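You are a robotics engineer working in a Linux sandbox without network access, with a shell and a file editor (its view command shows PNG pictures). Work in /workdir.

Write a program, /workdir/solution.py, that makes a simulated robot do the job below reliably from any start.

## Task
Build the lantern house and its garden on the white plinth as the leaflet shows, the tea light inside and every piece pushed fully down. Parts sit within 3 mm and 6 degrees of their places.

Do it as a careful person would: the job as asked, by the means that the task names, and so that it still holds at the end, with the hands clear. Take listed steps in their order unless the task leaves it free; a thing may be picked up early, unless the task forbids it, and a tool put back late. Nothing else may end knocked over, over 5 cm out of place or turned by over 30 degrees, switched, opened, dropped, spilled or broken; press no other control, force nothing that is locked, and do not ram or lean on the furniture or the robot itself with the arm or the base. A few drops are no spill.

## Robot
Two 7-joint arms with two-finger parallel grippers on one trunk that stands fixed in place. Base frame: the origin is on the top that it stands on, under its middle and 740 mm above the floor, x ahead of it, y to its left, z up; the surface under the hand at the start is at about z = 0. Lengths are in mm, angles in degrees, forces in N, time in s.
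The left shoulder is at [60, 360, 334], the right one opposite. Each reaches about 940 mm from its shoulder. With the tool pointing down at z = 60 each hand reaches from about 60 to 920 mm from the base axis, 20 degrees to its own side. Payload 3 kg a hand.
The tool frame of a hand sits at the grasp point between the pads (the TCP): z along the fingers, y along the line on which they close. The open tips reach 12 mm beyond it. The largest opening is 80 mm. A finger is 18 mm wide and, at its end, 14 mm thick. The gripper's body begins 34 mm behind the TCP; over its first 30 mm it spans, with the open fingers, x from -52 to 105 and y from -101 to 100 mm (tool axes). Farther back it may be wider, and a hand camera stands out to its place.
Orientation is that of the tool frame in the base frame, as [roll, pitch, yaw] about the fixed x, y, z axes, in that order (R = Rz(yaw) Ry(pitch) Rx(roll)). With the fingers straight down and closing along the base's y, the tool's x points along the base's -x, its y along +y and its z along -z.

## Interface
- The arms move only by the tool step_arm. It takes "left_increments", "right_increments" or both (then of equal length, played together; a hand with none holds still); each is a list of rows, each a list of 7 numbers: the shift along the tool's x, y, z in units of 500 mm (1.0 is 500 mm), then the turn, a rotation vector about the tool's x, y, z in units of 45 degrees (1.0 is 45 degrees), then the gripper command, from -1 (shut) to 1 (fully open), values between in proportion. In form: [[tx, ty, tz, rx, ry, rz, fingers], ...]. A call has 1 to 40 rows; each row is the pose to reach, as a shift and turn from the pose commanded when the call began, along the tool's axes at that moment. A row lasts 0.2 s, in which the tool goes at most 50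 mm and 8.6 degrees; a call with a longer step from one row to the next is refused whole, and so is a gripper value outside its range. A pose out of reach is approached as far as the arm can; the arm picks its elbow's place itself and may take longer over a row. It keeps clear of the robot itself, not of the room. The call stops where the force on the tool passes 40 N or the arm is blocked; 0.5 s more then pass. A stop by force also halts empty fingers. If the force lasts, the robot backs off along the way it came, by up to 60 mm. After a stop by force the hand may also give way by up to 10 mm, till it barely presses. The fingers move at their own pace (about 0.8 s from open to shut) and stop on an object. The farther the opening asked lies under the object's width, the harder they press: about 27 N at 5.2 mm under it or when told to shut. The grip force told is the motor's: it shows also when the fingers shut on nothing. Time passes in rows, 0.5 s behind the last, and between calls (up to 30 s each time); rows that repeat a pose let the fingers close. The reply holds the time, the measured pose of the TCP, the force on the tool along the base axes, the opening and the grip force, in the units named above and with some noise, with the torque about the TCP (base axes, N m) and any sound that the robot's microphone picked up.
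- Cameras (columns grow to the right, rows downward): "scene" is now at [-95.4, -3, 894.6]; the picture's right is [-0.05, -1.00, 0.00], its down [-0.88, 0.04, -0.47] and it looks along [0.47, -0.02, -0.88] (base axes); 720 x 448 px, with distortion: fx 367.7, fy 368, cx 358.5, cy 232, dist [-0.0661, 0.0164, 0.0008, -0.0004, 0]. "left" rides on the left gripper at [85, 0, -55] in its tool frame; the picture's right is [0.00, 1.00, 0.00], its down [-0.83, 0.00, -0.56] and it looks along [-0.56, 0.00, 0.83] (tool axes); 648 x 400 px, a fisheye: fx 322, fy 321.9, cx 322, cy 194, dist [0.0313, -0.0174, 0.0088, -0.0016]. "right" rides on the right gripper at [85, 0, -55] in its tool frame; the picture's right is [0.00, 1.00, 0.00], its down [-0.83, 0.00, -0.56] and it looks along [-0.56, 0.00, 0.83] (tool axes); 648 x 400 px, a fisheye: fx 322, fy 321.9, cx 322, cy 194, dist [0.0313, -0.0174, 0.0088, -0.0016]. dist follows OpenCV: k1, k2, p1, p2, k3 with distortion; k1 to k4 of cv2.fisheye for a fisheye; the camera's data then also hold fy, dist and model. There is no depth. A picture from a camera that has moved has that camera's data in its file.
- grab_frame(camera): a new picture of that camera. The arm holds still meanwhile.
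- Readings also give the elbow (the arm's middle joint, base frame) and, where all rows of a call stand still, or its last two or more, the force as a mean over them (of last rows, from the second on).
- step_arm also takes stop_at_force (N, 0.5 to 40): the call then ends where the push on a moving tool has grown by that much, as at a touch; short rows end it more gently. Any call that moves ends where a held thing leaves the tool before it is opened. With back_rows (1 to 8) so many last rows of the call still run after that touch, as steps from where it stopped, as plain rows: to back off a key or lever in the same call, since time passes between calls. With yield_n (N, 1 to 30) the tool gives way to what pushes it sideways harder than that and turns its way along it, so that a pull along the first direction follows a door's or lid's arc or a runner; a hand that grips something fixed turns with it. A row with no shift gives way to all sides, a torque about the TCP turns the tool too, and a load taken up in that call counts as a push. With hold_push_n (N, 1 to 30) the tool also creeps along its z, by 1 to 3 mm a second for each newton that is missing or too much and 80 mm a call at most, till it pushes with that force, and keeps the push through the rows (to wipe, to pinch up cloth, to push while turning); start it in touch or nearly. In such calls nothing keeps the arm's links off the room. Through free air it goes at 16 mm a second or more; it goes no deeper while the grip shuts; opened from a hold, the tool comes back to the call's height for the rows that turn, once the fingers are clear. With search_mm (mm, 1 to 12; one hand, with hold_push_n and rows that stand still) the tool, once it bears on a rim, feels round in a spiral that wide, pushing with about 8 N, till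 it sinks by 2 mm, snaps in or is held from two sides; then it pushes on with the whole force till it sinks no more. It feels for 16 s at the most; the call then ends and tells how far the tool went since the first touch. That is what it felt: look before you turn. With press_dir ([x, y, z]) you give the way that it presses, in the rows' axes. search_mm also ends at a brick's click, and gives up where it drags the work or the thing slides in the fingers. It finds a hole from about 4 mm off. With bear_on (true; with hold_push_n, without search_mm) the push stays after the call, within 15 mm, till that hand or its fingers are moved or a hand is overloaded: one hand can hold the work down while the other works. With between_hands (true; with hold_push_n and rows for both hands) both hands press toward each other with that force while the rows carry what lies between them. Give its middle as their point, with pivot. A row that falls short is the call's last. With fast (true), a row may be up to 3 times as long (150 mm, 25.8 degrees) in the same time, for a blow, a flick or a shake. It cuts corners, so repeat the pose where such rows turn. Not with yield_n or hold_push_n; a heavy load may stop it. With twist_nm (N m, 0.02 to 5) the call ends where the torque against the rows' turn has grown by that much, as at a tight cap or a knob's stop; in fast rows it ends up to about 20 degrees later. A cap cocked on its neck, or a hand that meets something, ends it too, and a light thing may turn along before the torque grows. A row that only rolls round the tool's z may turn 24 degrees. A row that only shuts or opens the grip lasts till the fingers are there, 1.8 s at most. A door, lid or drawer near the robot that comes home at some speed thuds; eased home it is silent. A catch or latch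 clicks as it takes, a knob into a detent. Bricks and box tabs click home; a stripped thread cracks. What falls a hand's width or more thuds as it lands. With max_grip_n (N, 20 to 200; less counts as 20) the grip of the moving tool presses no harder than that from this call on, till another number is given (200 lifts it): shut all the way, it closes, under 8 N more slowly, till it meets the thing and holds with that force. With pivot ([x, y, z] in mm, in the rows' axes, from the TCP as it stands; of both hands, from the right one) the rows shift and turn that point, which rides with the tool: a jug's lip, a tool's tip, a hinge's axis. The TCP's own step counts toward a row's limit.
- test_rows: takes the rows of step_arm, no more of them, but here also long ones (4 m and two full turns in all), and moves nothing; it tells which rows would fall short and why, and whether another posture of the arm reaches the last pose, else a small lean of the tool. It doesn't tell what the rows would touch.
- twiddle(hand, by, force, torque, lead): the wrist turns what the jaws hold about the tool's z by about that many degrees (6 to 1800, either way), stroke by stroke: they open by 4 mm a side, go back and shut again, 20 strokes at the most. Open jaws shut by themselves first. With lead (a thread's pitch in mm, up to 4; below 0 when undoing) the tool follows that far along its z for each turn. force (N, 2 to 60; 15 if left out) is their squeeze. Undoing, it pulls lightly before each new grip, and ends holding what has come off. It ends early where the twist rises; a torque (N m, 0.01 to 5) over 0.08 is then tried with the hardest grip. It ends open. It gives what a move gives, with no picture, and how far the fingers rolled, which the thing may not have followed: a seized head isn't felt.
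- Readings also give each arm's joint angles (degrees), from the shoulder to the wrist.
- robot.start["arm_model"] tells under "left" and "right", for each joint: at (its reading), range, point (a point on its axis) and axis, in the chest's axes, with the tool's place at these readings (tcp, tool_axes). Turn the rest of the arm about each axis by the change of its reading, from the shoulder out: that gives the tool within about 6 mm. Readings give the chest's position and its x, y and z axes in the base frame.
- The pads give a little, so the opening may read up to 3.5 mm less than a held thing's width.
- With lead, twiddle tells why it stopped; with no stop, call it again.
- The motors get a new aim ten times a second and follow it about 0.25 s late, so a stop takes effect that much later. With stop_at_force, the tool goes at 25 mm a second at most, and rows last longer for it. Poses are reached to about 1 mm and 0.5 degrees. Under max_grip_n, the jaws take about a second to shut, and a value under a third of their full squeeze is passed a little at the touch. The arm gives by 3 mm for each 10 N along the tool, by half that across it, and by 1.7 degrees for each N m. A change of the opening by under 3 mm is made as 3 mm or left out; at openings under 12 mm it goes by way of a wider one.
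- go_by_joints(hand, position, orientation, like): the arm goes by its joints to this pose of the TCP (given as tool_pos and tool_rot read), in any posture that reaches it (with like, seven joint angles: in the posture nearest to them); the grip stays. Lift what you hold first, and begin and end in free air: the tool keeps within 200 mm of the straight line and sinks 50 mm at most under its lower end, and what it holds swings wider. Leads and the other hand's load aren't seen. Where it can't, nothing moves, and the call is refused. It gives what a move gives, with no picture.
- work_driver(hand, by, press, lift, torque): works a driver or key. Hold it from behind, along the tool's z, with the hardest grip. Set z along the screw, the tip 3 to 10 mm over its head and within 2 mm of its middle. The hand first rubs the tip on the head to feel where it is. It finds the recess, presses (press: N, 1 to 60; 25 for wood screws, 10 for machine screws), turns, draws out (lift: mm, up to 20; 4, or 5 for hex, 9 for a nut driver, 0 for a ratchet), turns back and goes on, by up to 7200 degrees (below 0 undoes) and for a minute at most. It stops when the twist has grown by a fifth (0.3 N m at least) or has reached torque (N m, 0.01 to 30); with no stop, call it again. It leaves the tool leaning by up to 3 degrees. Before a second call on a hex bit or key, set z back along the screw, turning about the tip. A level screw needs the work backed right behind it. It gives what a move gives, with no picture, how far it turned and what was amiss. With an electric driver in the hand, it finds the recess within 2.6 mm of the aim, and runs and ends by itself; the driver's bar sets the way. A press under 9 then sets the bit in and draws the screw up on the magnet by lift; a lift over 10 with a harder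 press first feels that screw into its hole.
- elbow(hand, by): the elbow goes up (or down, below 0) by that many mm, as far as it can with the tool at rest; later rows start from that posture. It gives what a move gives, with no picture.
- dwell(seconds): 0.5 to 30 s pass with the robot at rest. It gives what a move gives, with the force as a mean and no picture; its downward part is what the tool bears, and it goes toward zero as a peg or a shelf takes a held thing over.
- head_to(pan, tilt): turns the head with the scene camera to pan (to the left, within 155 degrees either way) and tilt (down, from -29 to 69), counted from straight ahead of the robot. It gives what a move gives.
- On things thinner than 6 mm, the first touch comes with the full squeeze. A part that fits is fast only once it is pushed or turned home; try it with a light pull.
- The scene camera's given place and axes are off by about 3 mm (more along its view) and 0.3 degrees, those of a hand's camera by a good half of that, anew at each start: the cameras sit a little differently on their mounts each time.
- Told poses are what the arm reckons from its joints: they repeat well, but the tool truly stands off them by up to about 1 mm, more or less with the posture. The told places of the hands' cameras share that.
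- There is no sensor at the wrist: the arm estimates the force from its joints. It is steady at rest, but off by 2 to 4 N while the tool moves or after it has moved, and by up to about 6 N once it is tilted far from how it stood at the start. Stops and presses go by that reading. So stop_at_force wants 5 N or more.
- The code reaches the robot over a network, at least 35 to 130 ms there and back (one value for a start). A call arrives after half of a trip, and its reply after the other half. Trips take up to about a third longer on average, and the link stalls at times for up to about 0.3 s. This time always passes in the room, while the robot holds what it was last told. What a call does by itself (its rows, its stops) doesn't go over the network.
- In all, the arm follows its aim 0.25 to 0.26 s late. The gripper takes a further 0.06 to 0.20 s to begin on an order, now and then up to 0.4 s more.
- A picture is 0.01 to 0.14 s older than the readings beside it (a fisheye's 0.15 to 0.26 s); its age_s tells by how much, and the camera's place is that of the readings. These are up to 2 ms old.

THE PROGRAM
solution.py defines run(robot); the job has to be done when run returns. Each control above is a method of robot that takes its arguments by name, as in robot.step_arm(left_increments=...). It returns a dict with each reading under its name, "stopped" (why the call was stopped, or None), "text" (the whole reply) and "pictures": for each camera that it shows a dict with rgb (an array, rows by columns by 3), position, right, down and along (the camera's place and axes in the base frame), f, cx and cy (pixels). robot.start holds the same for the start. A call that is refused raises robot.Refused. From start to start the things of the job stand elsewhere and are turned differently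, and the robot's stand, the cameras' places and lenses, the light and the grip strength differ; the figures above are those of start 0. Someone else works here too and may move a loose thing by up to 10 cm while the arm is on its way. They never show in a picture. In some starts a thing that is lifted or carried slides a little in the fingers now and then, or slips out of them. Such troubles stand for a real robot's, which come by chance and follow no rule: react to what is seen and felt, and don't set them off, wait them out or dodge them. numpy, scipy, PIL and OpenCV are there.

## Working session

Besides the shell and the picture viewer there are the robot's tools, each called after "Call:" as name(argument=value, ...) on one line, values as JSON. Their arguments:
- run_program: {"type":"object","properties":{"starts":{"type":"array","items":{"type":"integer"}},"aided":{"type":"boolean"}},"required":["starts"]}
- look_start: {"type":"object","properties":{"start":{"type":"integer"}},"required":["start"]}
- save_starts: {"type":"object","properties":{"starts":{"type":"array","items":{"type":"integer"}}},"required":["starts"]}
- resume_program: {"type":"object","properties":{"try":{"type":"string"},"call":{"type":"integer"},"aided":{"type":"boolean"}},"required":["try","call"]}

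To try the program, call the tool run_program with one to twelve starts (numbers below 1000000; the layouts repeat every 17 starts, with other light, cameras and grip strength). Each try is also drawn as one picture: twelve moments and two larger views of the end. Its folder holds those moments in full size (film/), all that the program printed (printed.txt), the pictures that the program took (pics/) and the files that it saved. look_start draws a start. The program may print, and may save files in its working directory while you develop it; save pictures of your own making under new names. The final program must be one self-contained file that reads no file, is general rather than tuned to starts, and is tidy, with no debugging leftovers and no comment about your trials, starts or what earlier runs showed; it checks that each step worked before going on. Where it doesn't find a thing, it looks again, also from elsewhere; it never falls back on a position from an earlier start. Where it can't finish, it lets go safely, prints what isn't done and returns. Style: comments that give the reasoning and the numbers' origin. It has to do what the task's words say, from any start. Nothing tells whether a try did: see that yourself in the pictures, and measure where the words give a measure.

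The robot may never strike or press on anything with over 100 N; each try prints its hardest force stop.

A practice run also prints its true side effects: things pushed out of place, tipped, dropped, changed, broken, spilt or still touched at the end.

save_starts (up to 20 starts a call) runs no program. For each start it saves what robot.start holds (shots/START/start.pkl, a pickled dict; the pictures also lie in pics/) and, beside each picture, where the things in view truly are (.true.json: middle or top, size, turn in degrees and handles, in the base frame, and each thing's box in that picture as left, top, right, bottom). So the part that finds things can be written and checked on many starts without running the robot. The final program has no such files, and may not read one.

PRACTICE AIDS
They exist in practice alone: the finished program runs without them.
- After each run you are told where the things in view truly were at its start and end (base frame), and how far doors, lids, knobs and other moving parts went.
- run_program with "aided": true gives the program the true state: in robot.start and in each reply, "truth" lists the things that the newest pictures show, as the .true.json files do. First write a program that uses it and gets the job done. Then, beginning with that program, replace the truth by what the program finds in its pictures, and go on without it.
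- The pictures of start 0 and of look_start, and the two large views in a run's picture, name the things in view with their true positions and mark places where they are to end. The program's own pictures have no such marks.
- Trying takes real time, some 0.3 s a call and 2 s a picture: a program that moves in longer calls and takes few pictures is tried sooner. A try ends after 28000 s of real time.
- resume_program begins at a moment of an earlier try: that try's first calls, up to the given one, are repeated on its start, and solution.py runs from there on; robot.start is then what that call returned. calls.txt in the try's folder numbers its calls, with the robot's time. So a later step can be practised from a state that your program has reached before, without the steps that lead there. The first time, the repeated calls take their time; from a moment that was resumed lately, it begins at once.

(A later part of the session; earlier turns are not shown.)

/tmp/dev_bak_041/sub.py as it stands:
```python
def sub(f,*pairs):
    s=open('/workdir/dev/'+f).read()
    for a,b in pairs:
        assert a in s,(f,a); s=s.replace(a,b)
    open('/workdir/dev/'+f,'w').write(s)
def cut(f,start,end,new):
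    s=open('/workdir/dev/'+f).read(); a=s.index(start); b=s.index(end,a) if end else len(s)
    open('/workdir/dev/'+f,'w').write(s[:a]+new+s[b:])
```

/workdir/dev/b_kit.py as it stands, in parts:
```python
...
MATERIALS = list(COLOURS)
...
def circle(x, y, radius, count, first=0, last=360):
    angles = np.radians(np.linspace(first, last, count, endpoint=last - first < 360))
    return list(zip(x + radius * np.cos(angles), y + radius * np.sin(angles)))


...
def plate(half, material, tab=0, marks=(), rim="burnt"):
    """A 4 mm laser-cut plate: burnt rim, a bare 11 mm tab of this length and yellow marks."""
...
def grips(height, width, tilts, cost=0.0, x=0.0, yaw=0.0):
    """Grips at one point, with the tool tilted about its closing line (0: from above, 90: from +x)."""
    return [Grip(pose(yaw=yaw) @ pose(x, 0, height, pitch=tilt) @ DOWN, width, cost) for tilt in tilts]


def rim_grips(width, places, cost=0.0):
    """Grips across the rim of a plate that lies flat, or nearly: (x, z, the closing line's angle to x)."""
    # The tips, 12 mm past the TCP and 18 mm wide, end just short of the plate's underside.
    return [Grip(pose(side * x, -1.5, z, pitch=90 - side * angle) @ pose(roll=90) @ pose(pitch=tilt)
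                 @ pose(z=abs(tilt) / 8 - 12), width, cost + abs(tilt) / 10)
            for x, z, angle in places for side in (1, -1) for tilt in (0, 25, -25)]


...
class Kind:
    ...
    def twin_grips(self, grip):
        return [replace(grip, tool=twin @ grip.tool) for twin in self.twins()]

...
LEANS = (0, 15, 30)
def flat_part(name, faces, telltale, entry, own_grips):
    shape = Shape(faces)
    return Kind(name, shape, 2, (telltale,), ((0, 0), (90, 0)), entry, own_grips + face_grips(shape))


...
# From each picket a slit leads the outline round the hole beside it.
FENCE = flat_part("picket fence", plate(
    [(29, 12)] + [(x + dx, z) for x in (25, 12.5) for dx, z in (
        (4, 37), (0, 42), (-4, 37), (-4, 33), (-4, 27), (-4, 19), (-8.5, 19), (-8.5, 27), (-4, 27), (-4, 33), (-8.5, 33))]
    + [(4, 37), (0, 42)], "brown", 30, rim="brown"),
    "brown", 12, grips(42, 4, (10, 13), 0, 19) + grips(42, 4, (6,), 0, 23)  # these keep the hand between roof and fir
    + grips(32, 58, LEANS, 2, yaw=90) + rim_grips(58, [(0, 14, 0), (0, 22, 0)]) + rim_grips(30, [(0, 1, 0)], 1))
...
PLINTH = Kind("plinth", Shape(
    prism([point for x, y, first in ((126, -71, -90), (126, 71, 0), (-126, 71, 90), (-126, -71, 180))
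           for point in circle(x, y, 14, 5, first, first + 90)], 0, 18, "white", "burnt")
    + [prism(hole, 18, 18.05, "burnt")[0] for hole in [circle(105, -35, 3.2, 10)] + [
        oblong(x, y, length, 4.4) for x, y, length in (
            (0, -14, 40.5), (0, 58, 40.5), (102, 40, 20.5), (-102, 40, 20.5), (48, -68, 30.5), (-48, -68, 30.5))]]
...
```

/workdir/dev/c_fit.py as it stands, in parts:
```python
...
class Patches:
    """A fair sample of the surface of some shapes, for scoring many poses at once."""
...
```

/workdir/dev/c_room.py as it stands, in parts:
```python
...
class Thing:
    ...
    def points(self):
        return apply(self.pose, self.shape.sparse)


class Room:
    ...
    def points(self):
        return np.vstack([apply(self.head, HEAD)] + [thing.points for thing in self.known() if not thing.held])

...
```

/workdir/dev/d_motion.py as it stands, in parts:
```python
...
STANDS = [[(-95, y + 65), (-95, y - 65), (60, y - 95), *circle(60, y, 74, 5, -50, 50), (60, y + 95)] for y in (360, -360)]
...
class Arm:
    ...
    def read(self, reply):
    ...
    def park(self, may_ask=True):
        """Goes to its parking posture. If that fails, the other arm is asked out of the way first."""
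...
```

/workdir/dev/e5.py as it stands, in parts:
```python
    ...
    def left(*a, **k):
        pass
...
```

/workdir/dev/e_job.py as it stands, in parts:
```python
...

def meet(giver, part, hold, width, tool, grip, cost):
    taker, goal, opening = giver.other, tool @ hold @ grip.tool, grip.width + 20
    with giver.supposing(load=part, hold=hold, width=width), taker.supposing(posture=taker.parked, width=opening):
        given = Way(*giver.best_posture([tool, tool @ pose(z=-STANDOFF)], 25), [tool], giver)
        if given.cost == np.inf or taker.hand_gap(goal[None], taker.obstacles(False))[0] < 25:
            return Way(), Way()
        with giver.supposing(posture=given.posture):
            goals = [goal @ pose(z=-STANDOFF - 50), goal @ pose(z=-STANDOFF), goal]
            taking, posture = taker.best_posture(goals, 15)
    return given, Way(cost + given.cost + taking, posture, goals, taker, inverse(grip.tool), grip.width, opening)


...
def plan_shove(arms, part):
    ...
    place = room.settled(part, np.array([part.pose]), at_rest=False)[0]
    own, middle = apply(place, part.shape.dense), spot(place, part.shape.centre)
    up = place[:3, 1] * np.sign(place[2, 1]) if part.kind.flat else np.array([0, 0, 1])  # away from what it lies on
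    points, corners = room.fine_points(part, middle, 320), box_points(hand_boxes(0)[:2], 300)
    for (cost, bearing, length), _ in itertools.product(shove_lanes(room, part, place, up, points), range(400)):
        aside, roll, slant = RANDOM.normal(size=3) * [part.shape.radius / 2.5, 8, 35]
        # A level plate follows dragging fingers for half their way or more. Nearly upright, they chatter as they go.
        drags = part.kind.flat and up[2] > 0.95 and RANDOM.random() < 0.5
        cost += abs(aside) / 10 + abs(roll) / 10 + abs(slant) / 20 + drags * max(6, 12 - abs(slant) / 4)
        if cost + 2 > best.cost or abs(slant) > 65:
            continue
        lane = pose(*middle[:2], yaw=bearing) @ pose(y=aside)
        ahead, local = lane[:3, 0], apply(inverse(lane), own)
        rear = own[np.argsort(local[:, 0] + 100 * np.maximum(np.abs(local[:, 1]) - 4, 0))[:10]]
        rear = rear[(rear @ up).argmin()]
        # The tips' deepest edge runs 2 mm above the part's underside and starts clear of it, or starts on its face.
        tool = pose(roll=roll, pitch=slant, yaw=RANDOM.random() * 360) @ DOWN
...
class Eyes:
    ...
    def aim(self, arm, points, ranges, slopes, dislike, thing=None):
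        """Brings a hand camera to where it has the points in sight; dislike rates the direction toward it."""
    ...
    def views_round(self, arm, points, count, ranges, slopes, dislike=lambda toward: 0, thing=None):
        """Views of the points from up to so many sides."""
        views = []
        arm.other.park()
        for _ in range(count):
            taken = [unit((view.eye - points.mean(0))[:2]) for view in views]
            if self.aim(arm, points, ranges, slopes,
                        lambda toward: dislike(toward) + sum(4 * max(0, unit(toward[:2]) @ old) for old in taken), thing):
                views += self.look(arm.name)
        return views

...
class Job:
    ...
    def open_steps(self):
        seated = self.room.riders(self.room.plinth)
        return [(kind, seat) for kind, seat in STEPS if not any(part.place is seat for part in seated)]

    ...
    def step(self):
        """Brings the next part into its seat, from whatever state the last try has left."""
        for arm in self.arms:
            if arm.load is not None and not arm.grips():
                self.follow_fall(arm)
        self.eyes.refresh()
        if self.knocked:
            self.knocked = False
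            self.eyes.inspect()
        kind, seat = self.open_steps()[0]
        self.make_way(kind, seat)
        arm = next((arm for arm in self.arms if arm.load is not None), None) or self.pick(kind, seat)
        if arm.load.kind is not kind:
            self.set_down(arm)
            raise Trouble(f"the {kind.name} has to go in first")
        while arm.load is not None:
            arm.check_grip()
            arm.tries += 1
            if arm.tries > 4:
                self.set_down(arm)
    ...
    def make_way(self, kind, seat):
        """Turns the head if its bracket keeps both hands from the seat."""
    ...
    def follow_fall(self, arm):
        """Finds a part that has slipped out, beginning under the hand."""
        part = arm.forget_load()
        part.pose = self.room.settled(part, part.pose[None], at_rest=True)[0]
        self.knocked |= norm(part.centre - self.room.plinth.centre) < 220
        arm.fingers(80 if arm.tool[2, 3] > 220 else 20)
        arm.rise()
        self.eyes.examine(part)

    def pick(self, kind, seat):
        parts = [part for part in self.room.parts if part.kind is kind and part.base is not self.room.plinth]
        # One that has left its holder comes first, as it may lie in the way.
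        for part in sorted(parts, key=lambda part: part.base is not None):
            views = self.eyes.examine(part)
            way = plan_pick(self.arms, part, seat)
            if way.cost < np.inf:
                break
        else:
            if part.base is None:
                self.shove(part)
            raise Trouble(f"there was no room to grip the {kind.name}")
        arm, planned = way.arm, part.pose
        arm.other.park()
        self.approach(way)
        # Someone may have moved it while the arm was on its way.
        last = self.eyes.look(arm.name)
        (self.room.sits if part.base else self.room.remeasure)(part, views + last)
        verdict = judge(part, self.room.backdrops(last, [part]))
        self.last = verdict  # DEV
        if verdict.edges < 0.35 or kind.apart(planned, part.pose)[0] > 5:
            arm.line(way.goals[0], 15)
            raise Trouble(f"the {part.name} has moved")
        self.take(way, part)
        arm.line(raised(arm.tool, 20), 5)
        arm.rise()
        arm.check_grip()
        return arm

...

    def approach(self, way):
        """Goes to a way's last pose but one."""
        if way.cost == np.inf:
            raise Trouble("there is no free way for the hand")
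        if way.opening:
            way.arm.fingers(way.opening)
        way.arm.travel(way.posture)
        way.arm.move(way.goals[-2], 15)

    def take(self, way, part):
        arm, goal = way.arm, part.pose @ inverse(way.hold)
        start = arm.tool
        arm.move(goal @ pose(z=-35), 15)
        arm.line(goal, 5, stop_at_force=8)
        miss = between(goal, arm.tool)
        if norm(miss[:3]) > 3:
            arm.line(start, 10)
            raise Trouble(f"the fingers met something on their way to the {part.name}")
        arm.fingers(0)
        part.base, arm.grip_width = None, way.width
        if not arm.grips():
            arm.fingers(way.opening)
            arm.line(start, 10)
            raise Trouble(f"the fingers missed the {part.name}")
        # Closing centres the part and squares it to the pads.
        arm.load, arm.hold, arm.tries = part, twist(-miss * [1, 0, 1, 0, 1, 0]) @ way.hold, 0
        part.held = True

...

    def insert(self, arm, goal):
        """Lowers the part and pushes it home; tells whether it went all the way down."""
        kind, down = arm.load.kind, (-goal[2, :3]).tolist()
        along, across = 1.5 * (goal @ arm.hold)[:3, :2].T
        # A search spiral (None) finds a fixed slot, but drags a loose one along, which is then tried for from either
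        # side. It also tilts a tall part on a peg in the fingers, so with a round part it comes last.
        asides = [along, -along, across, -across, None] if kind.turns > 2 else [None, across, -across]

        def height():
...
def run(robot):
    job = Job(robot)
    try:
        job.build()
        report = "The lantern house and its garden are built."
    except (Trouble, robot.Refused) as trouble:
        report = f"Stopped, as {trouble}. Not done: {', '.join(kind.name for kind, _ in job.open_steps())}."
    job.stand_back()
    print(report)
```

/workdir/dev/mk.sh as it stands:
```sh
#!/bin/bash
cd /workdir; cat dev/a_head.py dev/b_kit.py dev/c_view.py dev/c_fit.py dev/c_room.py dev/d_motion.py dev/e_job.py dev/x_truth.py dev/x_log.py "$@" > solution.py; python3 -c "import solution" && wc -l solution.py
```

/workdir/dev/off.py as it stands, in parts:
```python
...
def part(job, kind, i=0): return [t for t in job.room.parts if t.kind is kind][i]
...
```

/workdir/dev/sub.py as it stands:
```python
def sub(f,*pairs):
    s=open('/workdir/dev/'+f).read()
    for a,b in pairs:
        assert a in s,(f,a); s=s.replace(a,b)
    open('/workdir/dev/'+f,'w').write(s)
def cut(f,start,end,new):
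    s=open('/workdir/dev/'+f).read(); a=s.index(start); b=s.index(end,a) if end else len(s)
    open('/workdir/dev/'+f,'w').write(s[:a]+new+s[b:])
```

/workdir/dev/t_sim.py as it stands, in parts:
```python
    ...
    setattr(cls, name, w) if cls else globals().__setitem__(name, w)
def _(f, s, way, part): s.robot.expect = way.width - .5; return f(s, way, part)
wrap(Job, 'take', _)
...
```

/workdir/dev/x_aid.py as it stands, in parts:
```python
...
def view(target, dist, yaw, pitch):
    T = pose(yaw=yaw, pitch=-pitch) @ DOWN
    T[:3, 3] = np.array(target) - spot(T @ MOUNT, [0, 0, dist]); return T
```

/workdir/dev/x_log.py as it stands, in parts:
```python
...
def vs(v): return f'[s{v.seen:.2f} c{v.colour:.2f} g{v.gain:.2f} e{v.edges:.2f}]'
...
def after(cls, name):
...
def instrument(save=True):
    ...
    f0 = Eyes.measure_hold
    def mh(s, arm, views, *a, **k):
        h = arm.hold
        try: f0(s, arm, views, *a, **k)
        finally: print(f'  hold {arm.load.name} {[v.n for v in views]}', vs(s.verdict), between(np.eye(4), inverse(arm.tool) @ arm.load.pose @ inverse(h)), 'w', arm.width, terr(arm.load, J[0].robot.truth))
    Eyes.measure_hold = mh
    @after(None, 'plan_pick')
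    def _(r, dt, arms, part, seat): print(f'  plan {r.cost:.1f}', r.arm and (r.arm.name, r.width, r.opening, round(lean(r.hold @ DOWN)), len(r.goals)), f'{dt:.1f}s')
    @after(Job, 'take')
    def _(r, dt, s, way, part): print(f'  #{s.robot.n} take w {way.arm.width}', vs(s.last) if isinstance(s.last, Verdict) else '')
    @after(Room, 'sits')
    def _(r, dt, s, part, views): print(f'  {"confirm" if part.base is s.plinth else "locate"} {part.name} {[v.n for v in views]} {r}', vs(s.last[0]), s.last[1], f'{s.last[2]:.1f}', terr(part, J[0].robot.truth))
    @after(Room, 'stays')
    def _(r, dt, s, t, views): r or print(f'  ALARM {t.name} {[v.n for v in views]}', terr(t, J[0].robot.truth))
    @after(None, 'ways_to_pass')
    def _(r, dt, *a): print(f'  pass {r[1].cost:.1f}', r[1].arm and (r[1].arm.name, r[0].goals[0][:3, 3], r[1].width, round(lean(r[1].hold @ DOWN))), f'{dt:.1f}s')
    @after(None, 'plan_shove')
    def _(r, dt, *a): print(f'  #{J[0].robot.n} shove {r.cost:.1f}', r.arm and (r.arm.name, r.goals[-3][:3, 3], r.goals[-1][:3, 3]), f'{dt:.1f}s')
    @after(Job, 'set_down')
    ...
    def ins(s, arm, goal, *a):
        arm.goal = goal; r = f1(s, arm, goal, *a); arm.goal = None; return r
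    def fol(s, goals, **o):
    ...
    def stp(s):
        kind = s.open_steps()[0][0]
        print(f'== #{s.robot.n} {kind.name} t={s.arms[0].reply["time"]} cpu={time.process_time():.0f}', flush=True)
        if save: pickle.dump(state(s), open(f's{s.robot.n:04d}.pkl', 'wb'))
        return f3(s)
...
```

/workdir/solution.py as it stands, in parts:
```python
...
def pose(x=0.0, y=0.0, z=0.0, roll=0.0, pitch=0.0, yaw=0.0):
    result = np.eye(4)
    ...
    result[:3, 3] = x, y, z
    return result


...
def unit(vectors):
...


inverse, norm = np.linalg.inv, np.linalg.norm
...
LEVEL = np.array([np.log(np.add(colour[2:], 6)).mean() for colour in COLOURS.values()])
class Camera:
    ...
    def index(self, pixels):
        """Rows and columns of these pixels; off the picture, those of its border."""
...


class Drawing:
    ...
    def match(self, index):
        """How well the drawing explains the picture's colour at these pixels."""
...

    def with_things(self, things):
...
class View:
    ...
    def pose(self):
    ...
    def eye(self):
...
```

```bash
cd /workdir; for r in runs/047_*; do echo $r; sed -n '/take w/,$p' $r/log.txt | grep -v "  locate\*\|^OFF\|  pass\|^      #\|REFUSED" | cut -c1-170; done
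```

```text
runs/047_start0
  #66 take w 3.8 [s0.50 c0.99 g0.63 e0.63]
  locate dark fir half [89, 93] True [s0.98 c0.87 g0.84 e0.83] [215.8  95.9   1.4] yaw -180 lean 90 TRUE d [ 0.8  0.4 -0.6] tilt 90 [6.5] 0.1s
  #93 shove 19.8 ('left', array([208.3,  71.8,  20.3]), array([202.4,   4.1,  20.3])) 5.1s
    #99 step_arm ['stopped in row 5 (left hand): the force on the tool passed its limit at 40 N (the readings are from after the ']
  locate dark fir half [105, 109] True [s0.98 c0.88 g0.86 e0.84] [214.9  87.2   1.5] yaw -180 lean 90 TRUE d [ 0.9  0.7 -0.5] tilt 90 [6.6] 0.1s
  #109 shove 19.5 ('right', array([207.9,  86.2,  18.7]), array([140.4,  94.3,  18.7])) 4.5s
  locate dark fir half [131, 134] True [s0.98 c0.91 g0.90 e0.87] [162.3  96.4   1.8] yaw 180 lean 90 TRUE d [-0.7 -0.1 -0.2] tilt 90 [7.] 0.1s
  #136 shove 19.0 ('left', array([171.4, 107.9,  20.5]), array([228.6,  71. ,  20.5])) 4.5s
  locate dark fir half [146, 149] True [s1.00 c0.91 g0.90 e0.89] [200.2  73.4   1.2] yaw 178 lean 90 TRUE d [ 0.2 -0.1 -0.8] tilt 90 [7.1] 0.1s
done
```

```bash
cd /workdir; PYTHONPATH=dev python3 - <<'E'
from sub import *
sub('e_job.py',("drags * max(6, 12 - abs(slant) / 4)","drags * max(8, 14 - abs(slant) / 4)"))
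E
ls runs/041_start86 | grep -v "^[sv]0"; cat dev/ins.py; python3 dev/ins.py '041*' | head -50; grep -h "^Trying\|slid\|ALARM" runs/041_start{86,88,89,90,91,94,95,97,99,100,101}/log.txt | cut -c1-130
```

```text
calls.txt
film
film.png
log.txt
pics
printed.txt
solution.py
start.pkl
import re,glob,sys,collections
D=collections.defaultdict(list)
for f in sorted(g for a in sys.argv[1:] for g in glob.glob(f'runs/{a}/log.txt')):
    cur=None
    for l in open(f):
        m=re.match(r'  hold ([a-z ]+) \[.* e([\d.]+)\]',l)
        if m: cur=[]; name=m[1]; e=m[2]
        m=re.match(r'      #(\d+) (\{.*\}) \[(.*?)\]',l)
        if m and cur is not None:
            h=-float(m[3].split()[2])
            if not cur: cur.append(f"{f.split('start')[1].split('/')[0]}#{m[1]} e{e}:"); D[name].append(cur)
            if 'stop' in m[2]: cur.append(f'{h:.0f}')
            if 'search' in m[2]: cur.append(f'S{h:.0f}')
            if m[2]=="{'hold_p': 5}": cur.append(f'p{h:.0f}')
for k,v in D.items():
    odd=[' '.join(c) for c in v if len(c)>2]
    print(k,len(v),'clean',len(v)-len(odd),'|',' | '.join(odd[:9]))
tea light 12 clean 11 | 89#131 e0.73: 4 p1 1
door gable 12 clean 10 | 89#171 e0.90: 10 p-0 -0 | 97#156 e0.88: 10 p-0 -0
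window gable 12 clean 11 | 97#195 e0.93: 11 p-0 -0
side wall 25 clean 24 | 86#233 e0.90: 6 p6 S5 p5 5 p5 5 p5
roof 12 clean 12 | 
chimney 12 clean 11 | 89#396 e0.85: 8 p8 S7 p7 -0
dark fir half 23 clean 18 | 88#368 e0.85: 12 p3 0 | 91#403 e0.90: 10 p2 -0 | 94#357 e0.89: 11 p5 0 | 98#424 e0.83: 11 p9 9 p2 0 | 99#354 e0.91: 10 p4 0
pale fir half 22 clean 22 | 
picket fence 22 clean 17 | 101#535 e0.81: 11 p0 0 | 88#573 e0.84: 12 p12 S-0 | 97#532 e0.90: 10 p-0 -0 | 99#508 e0.85: 10 p4 0 | 99#552 e0.84: 10 p2 1
snowman 11 clean 8 | 100#656 e0.78: 10 p10 0 | 88#658 e0.76: 9 p5 0 | 95#634 e0.78: 10 p0 0
Trying again, as there was no room to grip the chimney.
  ALARM chimney [329] TRUE d [-36.9  40.8  -0.1] tilt 88
  slid
Trying again, as the right arm did not arrive (stopped (right hand): the held thing left the tool; the commanded pose is now the m
  slid
Trying again, as the plinth has moved.
```

```bash
cd /workdir; sed -n '/== #2[01][0-9] side/,/== #.* roof/p' runs/041_start86/log.txt | grep -v "^OFF\|REFUSED" | cut -c1-170 | head -50; echo; grep -B8 -A8 "plinth has moved" runs/041_start94/log.txt | grep -v "^OFF\|REFUSED" | cut -c1-170;  echo; grep -B3 -A4 "slid" runs/041_start*/log.txt | grep -v "^OFF\|REFUSED" | cut -c10-190
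```

```text
== #206 side wall t=365.9 cpu=68
  locate side wall [213] True [s0.89 c0.93 g0.18 e0.88] [-0.   0.9  0.1 -0.   0.   0.1] 0.9 TRUE d [-0.6  0.9  0. ] tilt 0 dyaw -0.1
  plan 1.8 ('right', 4, 24, 0, 2) 0.5s
  locate side wall [213, 220] True [s0.89 c0.91 g0.16 e0.84] [-0.1  0.6  0.3  0.  -0.  -0.1] 0.6 TRUE d [-0.4  0.6 -0.1] tilt 0 dyaw -0.3
  #223 take w 3.2 [s0.77 c0.84 g0.09 e0.74]
  hold side wall [231, 232] [s0.77 c0.90 g0.81 e0.90] [-0.   0.9 -0.6  0.1 -0.5  0.1] w 3.2 TRUE d [-1.2  0.5  0.5] tilt 1 dyaw 0.1
      #233 {} [  0.7  -0.1 -83.5  -0.1   0.   -0. ] f [-1.1 -0.1 -0.3] t 411.5
      #234 {} [  0.5   0.2 -70.6  -0.2   0.   -0. ] f [-0.4 -0.1 -0.4] t 412.9
      #235 {'stop_a': 6} [ 0.7 -0.4 -5.7 -0.1  0.  -0. ] f [ 0.4 -0.8  0.5] t 417.3
      #236 {'hold_p': 5} [ 0.6 -0.4 -5.7 -0.1  0.  -0. ] f [ 0.  -1.7  3.9] t 419.5
    #237 step_arm ['the right tool went since the first touch: [2.7, 1.0, -0.5]']
      #237 {'hold_p': 8, 'search': 3} [-0.4 -3.  -5.2 -0.1 -0.1  0.4] f [-4.1  2.9  5.7] t 436.5
      #238 {'hold_p': 5} [ 0.1 -3.2 -5.2 -0.1 -0.1  0.4] f [-4.3 -0.1  8.9] t 438.7
      #239 {} [ 0.9 -4.3 -6.9 -0.2 -0.2  0.6] f [-2.6  1.  -1.6] t 439.7
      #240 {} [ 0.9  1.2 -8.   0.4  0.2 -0.2] f [ 1.9 -0.7  0.2] t 441.1
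      #241 {'stop_a': 6} [ 0.6  0.6 -5.3  0.3  0.2 -0.2] f [0.8 0.1 0.2] t 442.2
      #242 {'hold_p': 5} [ 0.2  1.  -5.1  0.4  0.1 -0.2] f [ 1.8 -1.8  5.2] t 444.4
      #243 {} [ 0.6  1.5 -7.8  0.3  0.3 -0.3] f [ 0.5 -0.2 -1.2] t 445.4
      #244 {} [ 0.5 -0.5 -7.8 -0.3 -0.2 -0.2] f [-2.9 -0.1  0.2] t 446.4
      #245 {'stop_a': 6} [ 0.7 -1.1 -5.3 -0.2 -0.3 -0.2] f [-1.8  0.6  0.5] t 447.5
      #246 {'hold_p': 5} [ 0.5 -1.1 -5.1 -0.2  0.  -0.2] f [-1.4  0.   4.1] t 449.7
      #247 {} [ 0.6 -1.3 -8.3 -0.2 -0.3 -0.2] f [ 0.1 -0.4 -1. ] t 450.7
      #248 {} [-0.2 -0.2 -8.3  0.1  0.1  0.2] f [-0.6  0.3 -0.6] t 451.5
  hold side wall [251, 252] [s0.82 c0.89 g0.81 e0.93] [ 0.1  0.1  4.8 -0.1  0.1 -0.1] w 3.0 TRUE d [-1.4  0.9  0.5] tilt 0 dyaw -0.1
      #253 {} [ -0.    0.7 -83.2   0.1  -0.1  -0.2] f [ 0.7 -1.  -0.4] t 459.8
      #254 {} [  0.8  -0.3 -70.7   0.1  -0.   -0.1] f [-0.8 -0.6  0.2] t 461.2
      #255 {'stop_a': 6} [ 0.1  0.1 -0.7  0.1 -0.   0.1] f [0.2 0.  0.4] t 465.4
      #256 {} [-0.1 -0.2 -0.4 -0.   0.1  0.4] f [-1.4 -4.2 14.2] t 466.8
      #257 {} [-0.2 -0.2 -0.5 -0.   0.1  0.4] f [-1.1 -2.4  7.8] t 468.0
  confirm side wall [261, 262] True [s0.78 c0.64 g0.46 e0.73] [-0.1  0.1  0.   0.   0.  -0.4] 0.2 TRUE d [-0.8  0.1 -0.1] tilt 0 dyaw -0.2
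== #263 roof t=477.8 cpu=74

  pass 8.3 ('right', array([320.,   0., 300.]), 12.6, 0) 0.2s
  plan 21.0 ('left', 26, 46, 90, 2) 15.4s
  locate snowman [565, 568, 575] True [s0.94 c0.77 g0.45 e0.79] [ 294.8 -211.2   21.4] yaw -55 lean 94 TRUE d [0.8 1.8 0.4] tilt 94 [4.9] 0.3s
  #578 take w 24.9 [s0.85 c0.87 g0.62 e0.77]
  pass 7.4 ('right', array([390.,   0., 300.]), 12.6, 0) 0.4s
  hold snowman [586, 587] [s0.74 c0.82 g0.03 e0.69] [-1.9  0.1  1.3  0.5  0.1 -0.1] w 24.9 TRUE d [ 0.4  0.  -1. ] tilt 46
  #590 take w 12.3 [s0.85 c0.87 g0.62 e0.77]
  locate plinth [604, 605] False [s0.21 c0.86 g0.65 e0.88] [279.1 100.7  11. ] yaw -145 lean 0 TRUE d [0.1 0.7 0. ] tilt 0 dyaw 0.0 [5.3 5. ] 0.4s
Trying again, as the plinth has moved.
== #605 snowman t=1094.1 cpu=228
  hold snowman [621, 622] [s0.74 c0.86 g0.50 e0.82] [-1.1 -0.  -0.2 -0.3 -0.2 -0.1] w 12.1 TRUE d [ 0.   1.1 -0.8] tilt 1
      #623 {} [  0.1  -0.7 -24.4  -0.2  -0.2  -0.2] f [-1.   0.8  1.3] t 1134.5
      #624 {} [ -0.3  -0.  -13.3  -0.    0.3   0.3] f [-1.4  0.2  0.6] t 1135.7
      #625 {'stop_a': 6} [ 0.   0.2  0.4  0.2 -0.3 -0.2] f [-1.5  0.4  1.9] t 1137.5
      #626 {} [-1.   0.   0.5  0.3 -0.3 -0.2] f [-1.1 -2.2 11.2] t 1138.8
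      #627 {} [-0.2 -0.   0.6  0.1 -0.5 -0.2] f [-1.7 -0.2  5.7] t 1139.8
  confirm snowman [631, 632] True [s0.75 c0.90 g0.55 e0.77] [ 0.3  0.4 -0.1  0.   0.  -0.1] 0.5 TRUE d [-0.   0.6 -0.1] tilt 0

start88/log.txt-  #516 take w 3.4 [s0.35 c0.83 g0.28 e0.80]
start88/log.txt-OFF right [  16.7   13.2  -59.7  158.8 -138.7  -23.9    7.8] [  50.5  -16.4  -35.8  158.7 -145.7  -24.9   52.8] [  43.5  -15.4  -30.   159.5 -141.3  -25.8   47.8]
start88/log.txt-  hold picket fence [525, 526] [s0.48 c0.72 g0.53 e0.76] [-0.4  1.4  0.1  0.4  4.5  0. ] w 3.4 TRUE d [-0.4 -0.7  0.3] tilt 4 dyaw 0.1
start88/log.txt:  slid
start88/log.txt-  pass inf None 0.0s
start88/log.txt-  pass 21.7 ('left', array([390.,   0., 230.]), 30, 90) 0.3s

start89/log.txt-  locate pale fir half [494, 499] True [s0.91 c0.88 g0.77 e0.94] [-0.2  0.1  0.1 -0.  -0.   0. ] 0.3 TRUE d [ 0.5  0.1 -0.1] tilt 0 dyaw 0.3
start89/log.txt-  #502 take w 30.6 [s0.90 c0.92 g0.88 e0.96]
start89/log.txt-  hold pale fir half [511, 512] [s0.94 c0.82 g0.69 e0.88] [ 4.3 -1.   1.1 -0.2 -4.2  0.3] w 30.6 TRUE d [ 1.  -1.4  0.1] tilt 4 dyaw -0.3
start89/log.txt:  slid
start89/log.txt-  pass inf None 0.0s
start89/log.txt-  pass 12.8 ('left', array([390., -80., 300.]), 28, 90) 0.1s
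start89/log.txt-  hold pale fir half [520, 521] [s0.99 c0.72 g0.11 e0.87] [ 1.2  0.8  0.1 -0.1  0.2  0.1] w 30.6 TRUE d [ 0.2 -0.9 -0.3] tilt 54
start89/log.txt-  #524 take w 27.0 [s0.90 c0.92 g0.88 e0.96]
```

```bash
cd /workdir; cat > dev/final.sh <<'E'
#!/bin/bash
cd /workdir; cat dev/a_head.py dev/b_kit.py dev/c_view.py dev/c_fit.py dev/c_room.py dev/d_motion.py dev/e_job.py | grep -v "# DEV$" > solution.py; python3 -B -c "import solution" && wc -l solution.py
E
chmod +x dev/final.sh; dev/final.sh; sed -n '/best = np.arange(len(merit))/,/^@dataclass/p' dev/c_fit.py; awk 'length>120 {print FILENAME": "FNR": "length": "$0}' dev/[a-e]_*.py | grep -v "# DEV"; python3 - <<'E'
import ast,collections,re
src=open('/workdir/solution.py').read(); tree=ast.parse(src)
loads=collections.Counter(); stores=collections.Counter()
for n in ast.walk(tree):
    if isinstance(n,ast.Name): (loads if isinstance(n.ctx,ast.Load) else stores)[n.id]+=1
    elif isinstance(n,ast.Attribute): (loads if isinstance(n.ctx,ast.Load) else stores)[n.attr]+=1
    elif isinstance(n,(ast.FunctionDef,ast.ClassDef)): stores[n.name]+=1
    elif isinstance(n,ast.alias): stores[n.asname or n.name]+=1
print('unused',[k for k in stores if not loads[k]])
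for f in ast.walk(tree):
    if isinstance(f,ast.FunctionDef):
        L={n.id for n in ast.walk(f) if isinstance(n,ast.Name) and isinstance(n.ctx,ast.Load)}
        S={n.id for n in ast.walk(f) if isinstance(n,ast.Name) and isinstance(n.ctx,ast.Store)}|{a.arg for a in f.args.args}
        if S-L-{'_'}: print(f.name,S-L-{'_'})
E
```

```text
2257 solution.py
        best = np.arange(len(merit)), merit.argmax(1)
        before, peak, after = before[best], peak[best], after[best]
        self.offset = steps[best[1]] + 0.25 * np.clip((after - before) / (2 * peak - before - after + 1e-9), -1, 1)
        # Grain alone makes steps of up to 4 % of the grey level.
        self.clarity = np.clip((peak - 0.04) / 0.1, 0, 1) * (merit[best] > 0)
        self.weight *= np.where(inner != outer, 1, 0.4)

    def misses(self):
        """How many pixels each edge is off now, where it is, and how that changes per mm of its shift."""
        points = apply(self.thing.pose, self.point)
        pixels = self.view.project(points + np.vstack([np.zeros(3), 0.1 * np.eye(3)])[:, None])
        across = ((pixels - self.pixel) * self.outward).sum(-1)
        return self.offset - across[0], points, (across[1:] - across[0]).T / 0.1


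def adjust(backdrops, loose, cameras):
    """Moves things till their edges lie on those in the pictures (robust least squares).

    loose gives each thing a pivot and its doubt (mm and degrees) in the pivot's
    axes; cameras gives such doubts to views, or to cameras for all their views.
    """
    doubts = {**{thing: doubt for thing, (_, doubt) in loose.items()}, **cameras}
    block = {key: slice(6 * i, 6 * i + 6) for i, key in enumerate(doubts)}
    stiffness = np.concatenate(list(doubts.values())) ** -2.0
    first = {thing: thing.pose for thing in loose}
    state = np.concatenate([np.zeros(6 * len(loose))] + [between(np.eye(4), key.correction) for key in cameras])

    def levers(pivot, points, slopes):
        return np.c_[slopes @ pivot[:3, :3], np.radians(np.cross(points - pivot[:3, 3], slopes)) @ pivot[:3, :3]]

    for reach in (5, 3, 2, 1.5):
        drawings = [backdrop.with_things(loose) for backdrop in backdrops]
        pairs = [Edges(thing, drawing, reach) for drawing in drawings for thing in loose]
        for scale in (reach / 2, reach / 3, reach / 4 + 0.1):
            square, pull = np.diag(stiffness), -stiffness * state
            for edges in pairs:
                misses, points, slopes = edges.misses()
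                rows, own = np.zeros((len(misses), len(state))), block[edges.thing]
                rows[:, own] = levers(loose[edges.thing][0] @ pose(*state[own][:3]), points, slopes)
                for key in {edges.view, edges.view.camera} & set(block):
                    rows[:, block[key]] = -levers(edges.view.pose, points, slopes)
                # An edge point counts as good to half a pixel, and less the farther it is off.
                weight = 4 * edges.weight * edges.clarity / (1 + (misses / scale) ** 2) ** 1.5
                # Neighbours err alike, so all of them together are no better than some 80 points.
                weight /= 1 + weight.sum() / 320
                # Blur swells or shrinks a whole outline by about 0.4 pixels; that says nothing of its distance.
                weighted = (rows - weight @ rows / (weight.sum() + 0.4 ** -2)).T * weight
                square, pull = square + weighted @ rows, pull + weighted @ misses
            state += np.linalg.solve(square, pull)
            for key, own in block.items():
                if key in loose:
                    key.pose = loose[key][0] @ twist(state[own]) @ inverse(loose[key][0]) @ first[key]
                else:
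                    key.correction = twist(state[own])


@dataclass
dev/b_kit.py: 171: 122:             if not any(np.abs(twin.tool - old.tool).max() < 0.01 for twin in self.twin_grips(grip) for old in self.grips):
dev/b_kit.py: 225: 127:     "yellow", 68, grips(52, 4, LEANS) + grips(52, 4, LEANS, 0, 28) + rim_grips(56, [(24, 28, 90), (32, 28, 90), (40, 28, 90)]))
dev/b_kit.py: 237: 122:         (4, 37), (0, 42), (-4, 37), (-4, 33), (-4, 27), (-4, 19), (-8.5, 19), (-8.5, 27), (-4, 27), (-4, 33), (-8.5, 33))]
dev/c_fit.py: 100: 122:         faint = ((other >= 0) & facing[other])[live] & ((inner == outer) | (np.maximum(LEVEL[inner], LEVEL[outer]) < 4.1))
dev/c_room.py: 103: 129:         _, labels, stats, _ = cv2.connectedComponentsWithStats(cv2.morphologyEx(np.uint8(blue), cv2.MORPH_OPEN, np.ones((9, 9))))
dev/c_room.py: 124: 125:             signs = [visible * np.maximum(view.match[(*index, MATERIALS.index(name))] - rival, 0) for name in kind.telltales]
dev/c_room.py: 126: 121:             blobs = [cv2.GaussianBlur(sign, (0, 0), blur) - cv2.GaussianBlur(sign, (0, 0), 2.5 * blur) for sign in signs]
dev/c_room.py: 140: 126:             rests = np.array([pose(roll=roll, pitch=pitch) for roll, pitch in kind.rests])[np.arange(count) % len(kind.rests)]
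dev/c_room.py: 156: 121:         """Gives a thing the pose that fits the views best, near its last one or anywhere, and tells how well it fits."""
dev/d_motion.py: 56: 122: STANDS = [[(-95, y + 65), (-95, y - 65), (60, y - 95), *circle(60, y, 74, 5, -50, 50), (60, y + 95)] for y in (360, -360)]
dev/e_job.py: 125: 127:                 best = min(best, meet(giver, part, hold, width, tool, grip, cost + dislikes[i]), key=lambda ways: ways[1].cost)
dev/e_job.py: 303: 122:                         lambda toward: dislike(toward) + sum(4 * max(0, unit(toward[:2]) @ old) for old in taken), thing):
dev/e_job.py: 437: 121:         patches, behind = Patches([(part.shape, np.eye(4))], 450), [backdrop.with_things(also) for backdrop in backdrops]
dev/e_job.py: 744: 123:         for cost, x, y in sorted(zip(norm(spots - arm.tool[:3, 3], axis=1) / 100 + (120 - space) / 8, *spots.T[:2]))[:150]:
unused ['__init__', '__post_init__', '_']
approach {'self'}
take {'self'}
insert {'self'}
```

```bash
cd /workdir; PYTHONPATH=dev python3 - <<'E'
from sub import *
sub('b_kit.py',("""            if not any(np.abs(twin.tool - old.tool).max() < 0.01 for twin in self.twin_grips(grip) for old in self.grips):
""","""            twins = self.twin_grips(grip)
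            if not any(np.abs(twin.tool - old.tool).max() < 0.01 for twin in twins for old in self.grips):
"""),
("""grips(52, 4, LEANS, 0, 28) + rim_grips(56,""","""grips(52, 4, LEANS, 0, 28)
    + rim_grips(56,"""),
("""FENCE = flat_part("picket fence", plate(
    [(29, 12)] + [(x + dx, z) for x in (25, 12.5) for dx, z in (
        (4, 37), (0, 42), (-4, 37), (-4, 33), (-4, 27), (-4, 19), (-8.5, 19), (-8.5, 27), (-4, 27), (-4, 33), (-8.5, 33))]
    + [(4, 37), (0, 42)], "brown", 30, rim="brown"),
""","""PICKET = [(4, 37), (0, 42), (-4, 37), (-4, 33), (-4, 27), (-4, 19), (-8.5, 19), (-8.5, 27), (-4, 27), (-4, 33),
          (-8.5, 33)]
FENCE = flat_part("picket fence", plate(
    [(29, 12)] + [(x + dx, z) for x in (25, 12.5) for dx, z in PICKET] + [(4, 37), (0, 42)], "brown", 30, rim="brown"),
"""))
sub('c_fit.py',("""        faint = ((other >= 0) & facing[other])[live] & ((inner == outer) | (np.maximum(LEVEL[inner], LEVEL[outer]) < 4.1))
""","""        both_dark = np.maximum(LEVEL[inner], LEVEL[outer]) < 4.1
        faint = ((other >= 0) & facing[other])[live] & ((inner == outer) | both_dark)
"""))
sub('c_room.py',("""        _, labels, stats, _ = cv2.connectedComponentsWithStats(cv2.morphologyEx(np.uint8(blue), cv2.MORPH_OPEN, np.ones((9, 9))))
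""","""        blue = cv2.morphologyEx(np.uint8(blue), cv2.MORPH_OPEN, np.ones((9, 9)))
        _, labels, stats, _ = cv2.connectedComponentsWithStats(blue)
"""),
("""            signs = [visible * np.maximum(view.match[(*index, MATERIALS.index(name))] - rival, 0) for name in kind.telltales]
""","""            signs = [visible * np.maximum(view.match[(*index, MATERIALS.index(name))] - rival, 0)
                     for name in kind.telltales]
"""),
("""2.5 * blur) for sign in signs]""","""2.5 * blur)
                     for sign in signs]"""),
("""            rests = np.array([pose(roll=roll, pitch=pitch) for roll, pitch in kind.rests])[np.arange(count) % len(kind.rests)]
""","""            rests = np.resize([pose(roll=roll, pitch=pitch) for roll, pitch in kind.rests], (count, 4, 4))
"""),
('''near its last one or anywhere, and tells how well it fits."""''','''near its last one or anywhere, and tells how well."""'''))
sub('d_motion.py',("""(60, y + 95)] for y in (360, -360)]
STANDS += [circle(0, 0, 48, 12)]
""","""(60, y + 95)]
          for y in (360, -360)] + [circle(0, 0, 48, 12)]
"""))
sub('e_job.py',("""                best = min(best, meet(giver, part, hold, width, tool, grip, cost + dislikes[i]), key=lambda ways: ways[1].cost)
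""","""                found = meet(giver, part, hold, width, tool, grip, cost + dislikes[i])
                best = min(best, found, key=lambda ways: ways[1].cost)
"""),
("""        arm.other.park()
        for _ in range(count):
            taken = [unit((view.eye - points.mean(0))[:2]) for view in views]
            if self.aim(arm, points, ranges, slopes,
                        lambda toward: dislike(toward) + sum(4 * max(0, unit(toward[:2]) @ old) for old in taken), thing):
""","""
        def sameness(toward):
            return sum(max(0, unit(toward[:2]) @ unit((view.eye - points.mean(0))[:2])) for view in views)

        arm.other.park()
        for _ in range(count):
            if self.aim(arm, points, ranges, slopes, lambda toward: dislike(toward) + 4 * sameness(toward), thing):
"""),
("""        patches, behind = Patches([(part.shape, np.eye(4))], 450), [backdrop.with_things(also) for backdrop in backdrops]
""","""        behind = [backdrop.with_things(also) for backdrop in backdrops]
        patches = Patches([(part.shape, np.eye(4))], 450)
"""),
("""        for cost, x, y in sorted(zip(norm(spots - arm.tool[:3, 3], axis=1) / 100 + (120 - space) / 8, *spots.T[:2]))[:150]:
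            cost += abs(y) / 200  # best where both arms reach it
""","""        # Best near by, with room all round, and where both arms reach it.
        costs = norm(spots - arm.tool[:3, 3], axis=1) / 100 + (120 - space) / 8 + np.abs(spots[:, 1]) / 200
        for cost, x, y in sorted(zip(costs, *spots.T[:2]))[:150]:
"""),
("""        kind, seat = self.open_steps()[0]
        self.make_way(kind, seat)
""","""        if self.open_steps():
            self.bring(*self.open_steps()[0])

    def bring(self, kind, seat):
        \"\"\"Takes a part of this kind, unless one is held, passes it on where that helps, and seats it.\"\"\"
        self.make_way(kind, seat)
"""),
('''"""Brings the next part into its seat, from whatever state the last try has left."""''','''"""Takes stock, in whatever state the last attempt has left things, and sees to the next part."""'''),
("""        self.knocked |= norm(part.centre - self.room.plinth.centre) < 220
""","""        self.knocked |= self.room.plinth.pose is None or norm(part.centre - self.room.plinth.centre) < 220
"""),
("""    def approach(self, way):""","""    @staticmethod
    def approach(way):"""),
("""    def take(self, way, part):
""","""    @staticmethod
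    def take(way, part):
        \"\"\"Goes the last stretch to a part by touch, and grips it.\"\"\"
"""),
("""    def insert(self, arm, goal):""","""    @staticmethod
    def insert(arm, goal):"""),
("""    def pick(self, kind, seat):
""","""    def pick(self, kind, seat):
        \"\"\"Lifts a part of this kind that is not yet seated, and gives the arm that holds it.\"\"\"
"""),
("""def meet(giver, part, hold, width, tool, grip, cost):
""","""def meet(giver, part, hold, width, tool, grip, cost):
    \"\"\"Both ways for one passing, with the giver's tool in this pose and the taker using this grip.\"\"\"
"""),
("""    except (Trouble, robot.Refused) as trouble:
        report""","""    except Exception as trouble:  # whatever has gone wrong, the hands let go safely
        report"""))
sub('x_log.py',("""    @after(Job, 'take')
    def _(r, dt, s, way, part): print(f'  #{s.robot.n} take w {way.arm.width}', vs(s.last) if isinstance(s.last, Verdict) else '')
""","""    tk = Job.take; Job.take = lambda s, way, part: tk(way, part)
    @after(Job, 'take')
    def _(r, dt, s, way, part): print(f'  #{s.robot.n} take w {way.arm.width}', vs(s.last) if isinstance(s.last, Verdict) else '')
"""),("r = f1(s, arm, goal, *a)","r = f1(arm, goal, *a)"),("kind = s.open_steps()[0][0]","kind = (s.open_steps() or [[PLINTH]])[0][0]"))
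sub('t_sim.py',("return f(s, way, part)","return f(way, part)"))
E
dev/final.sh; awk 'length>120' solution.py; grep -n "print(" solution.py; grep -n -i "trial\|start [0-9]\|earlier\|debug\|DEV\|pickle\|open(" solution.py; dev/o.sh dev/t_sim.py '[16]'
```

```text
2278 solution.py
1979:                print(f"Trying again, as {trouble}.")
2278:    print(report)
16 [262.  27.] 15 78s darkR10 ~ ~ snowR19 PASS_ON
```

```bash
cd /workdir; ls runs/041_start86/film; ls runs/041_start86/pics | tail -6; cat runs/041_start86/printed.txt | head -5; dev/final.sh; md5sum solution.py; cp solution.py /tmp/final_v1.py; cp -r dev /tmp/dev_bak_048; tail -14 solution.py
```

```text
00_0s.png
01_46s.png
02_107s.png
03_177s.png
04_255s.png
05_371s.png
06_585s.png
07_705s.png
08_825s.png
09_949s.png
10_1077s.png
11_1235s.png
728_right.json
728_right.png
731_right.json
731_right.png
735_right.json
735_right.png
there was no room to grip the chimney.
The lantern house and its garden are built.

2278 solution.py
76dcf07f723e383578778332bccb3bf0  solution.py
                    arm.rise()
                    self.set_down(arm)
                arm.park()


def run(robot):
    job = Job(robot)
    try:
        job.build()
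        report = "The lantern house and its garden are built."
    except Exception as trouble:  # whatever has gone wrong, the hands let go safely
        report = f"Stopped, as {trouble}. Not done: {', '.join(kind.name for kind, _ in job.open_steps())}."
    job.stand_back()
    print(report)
```

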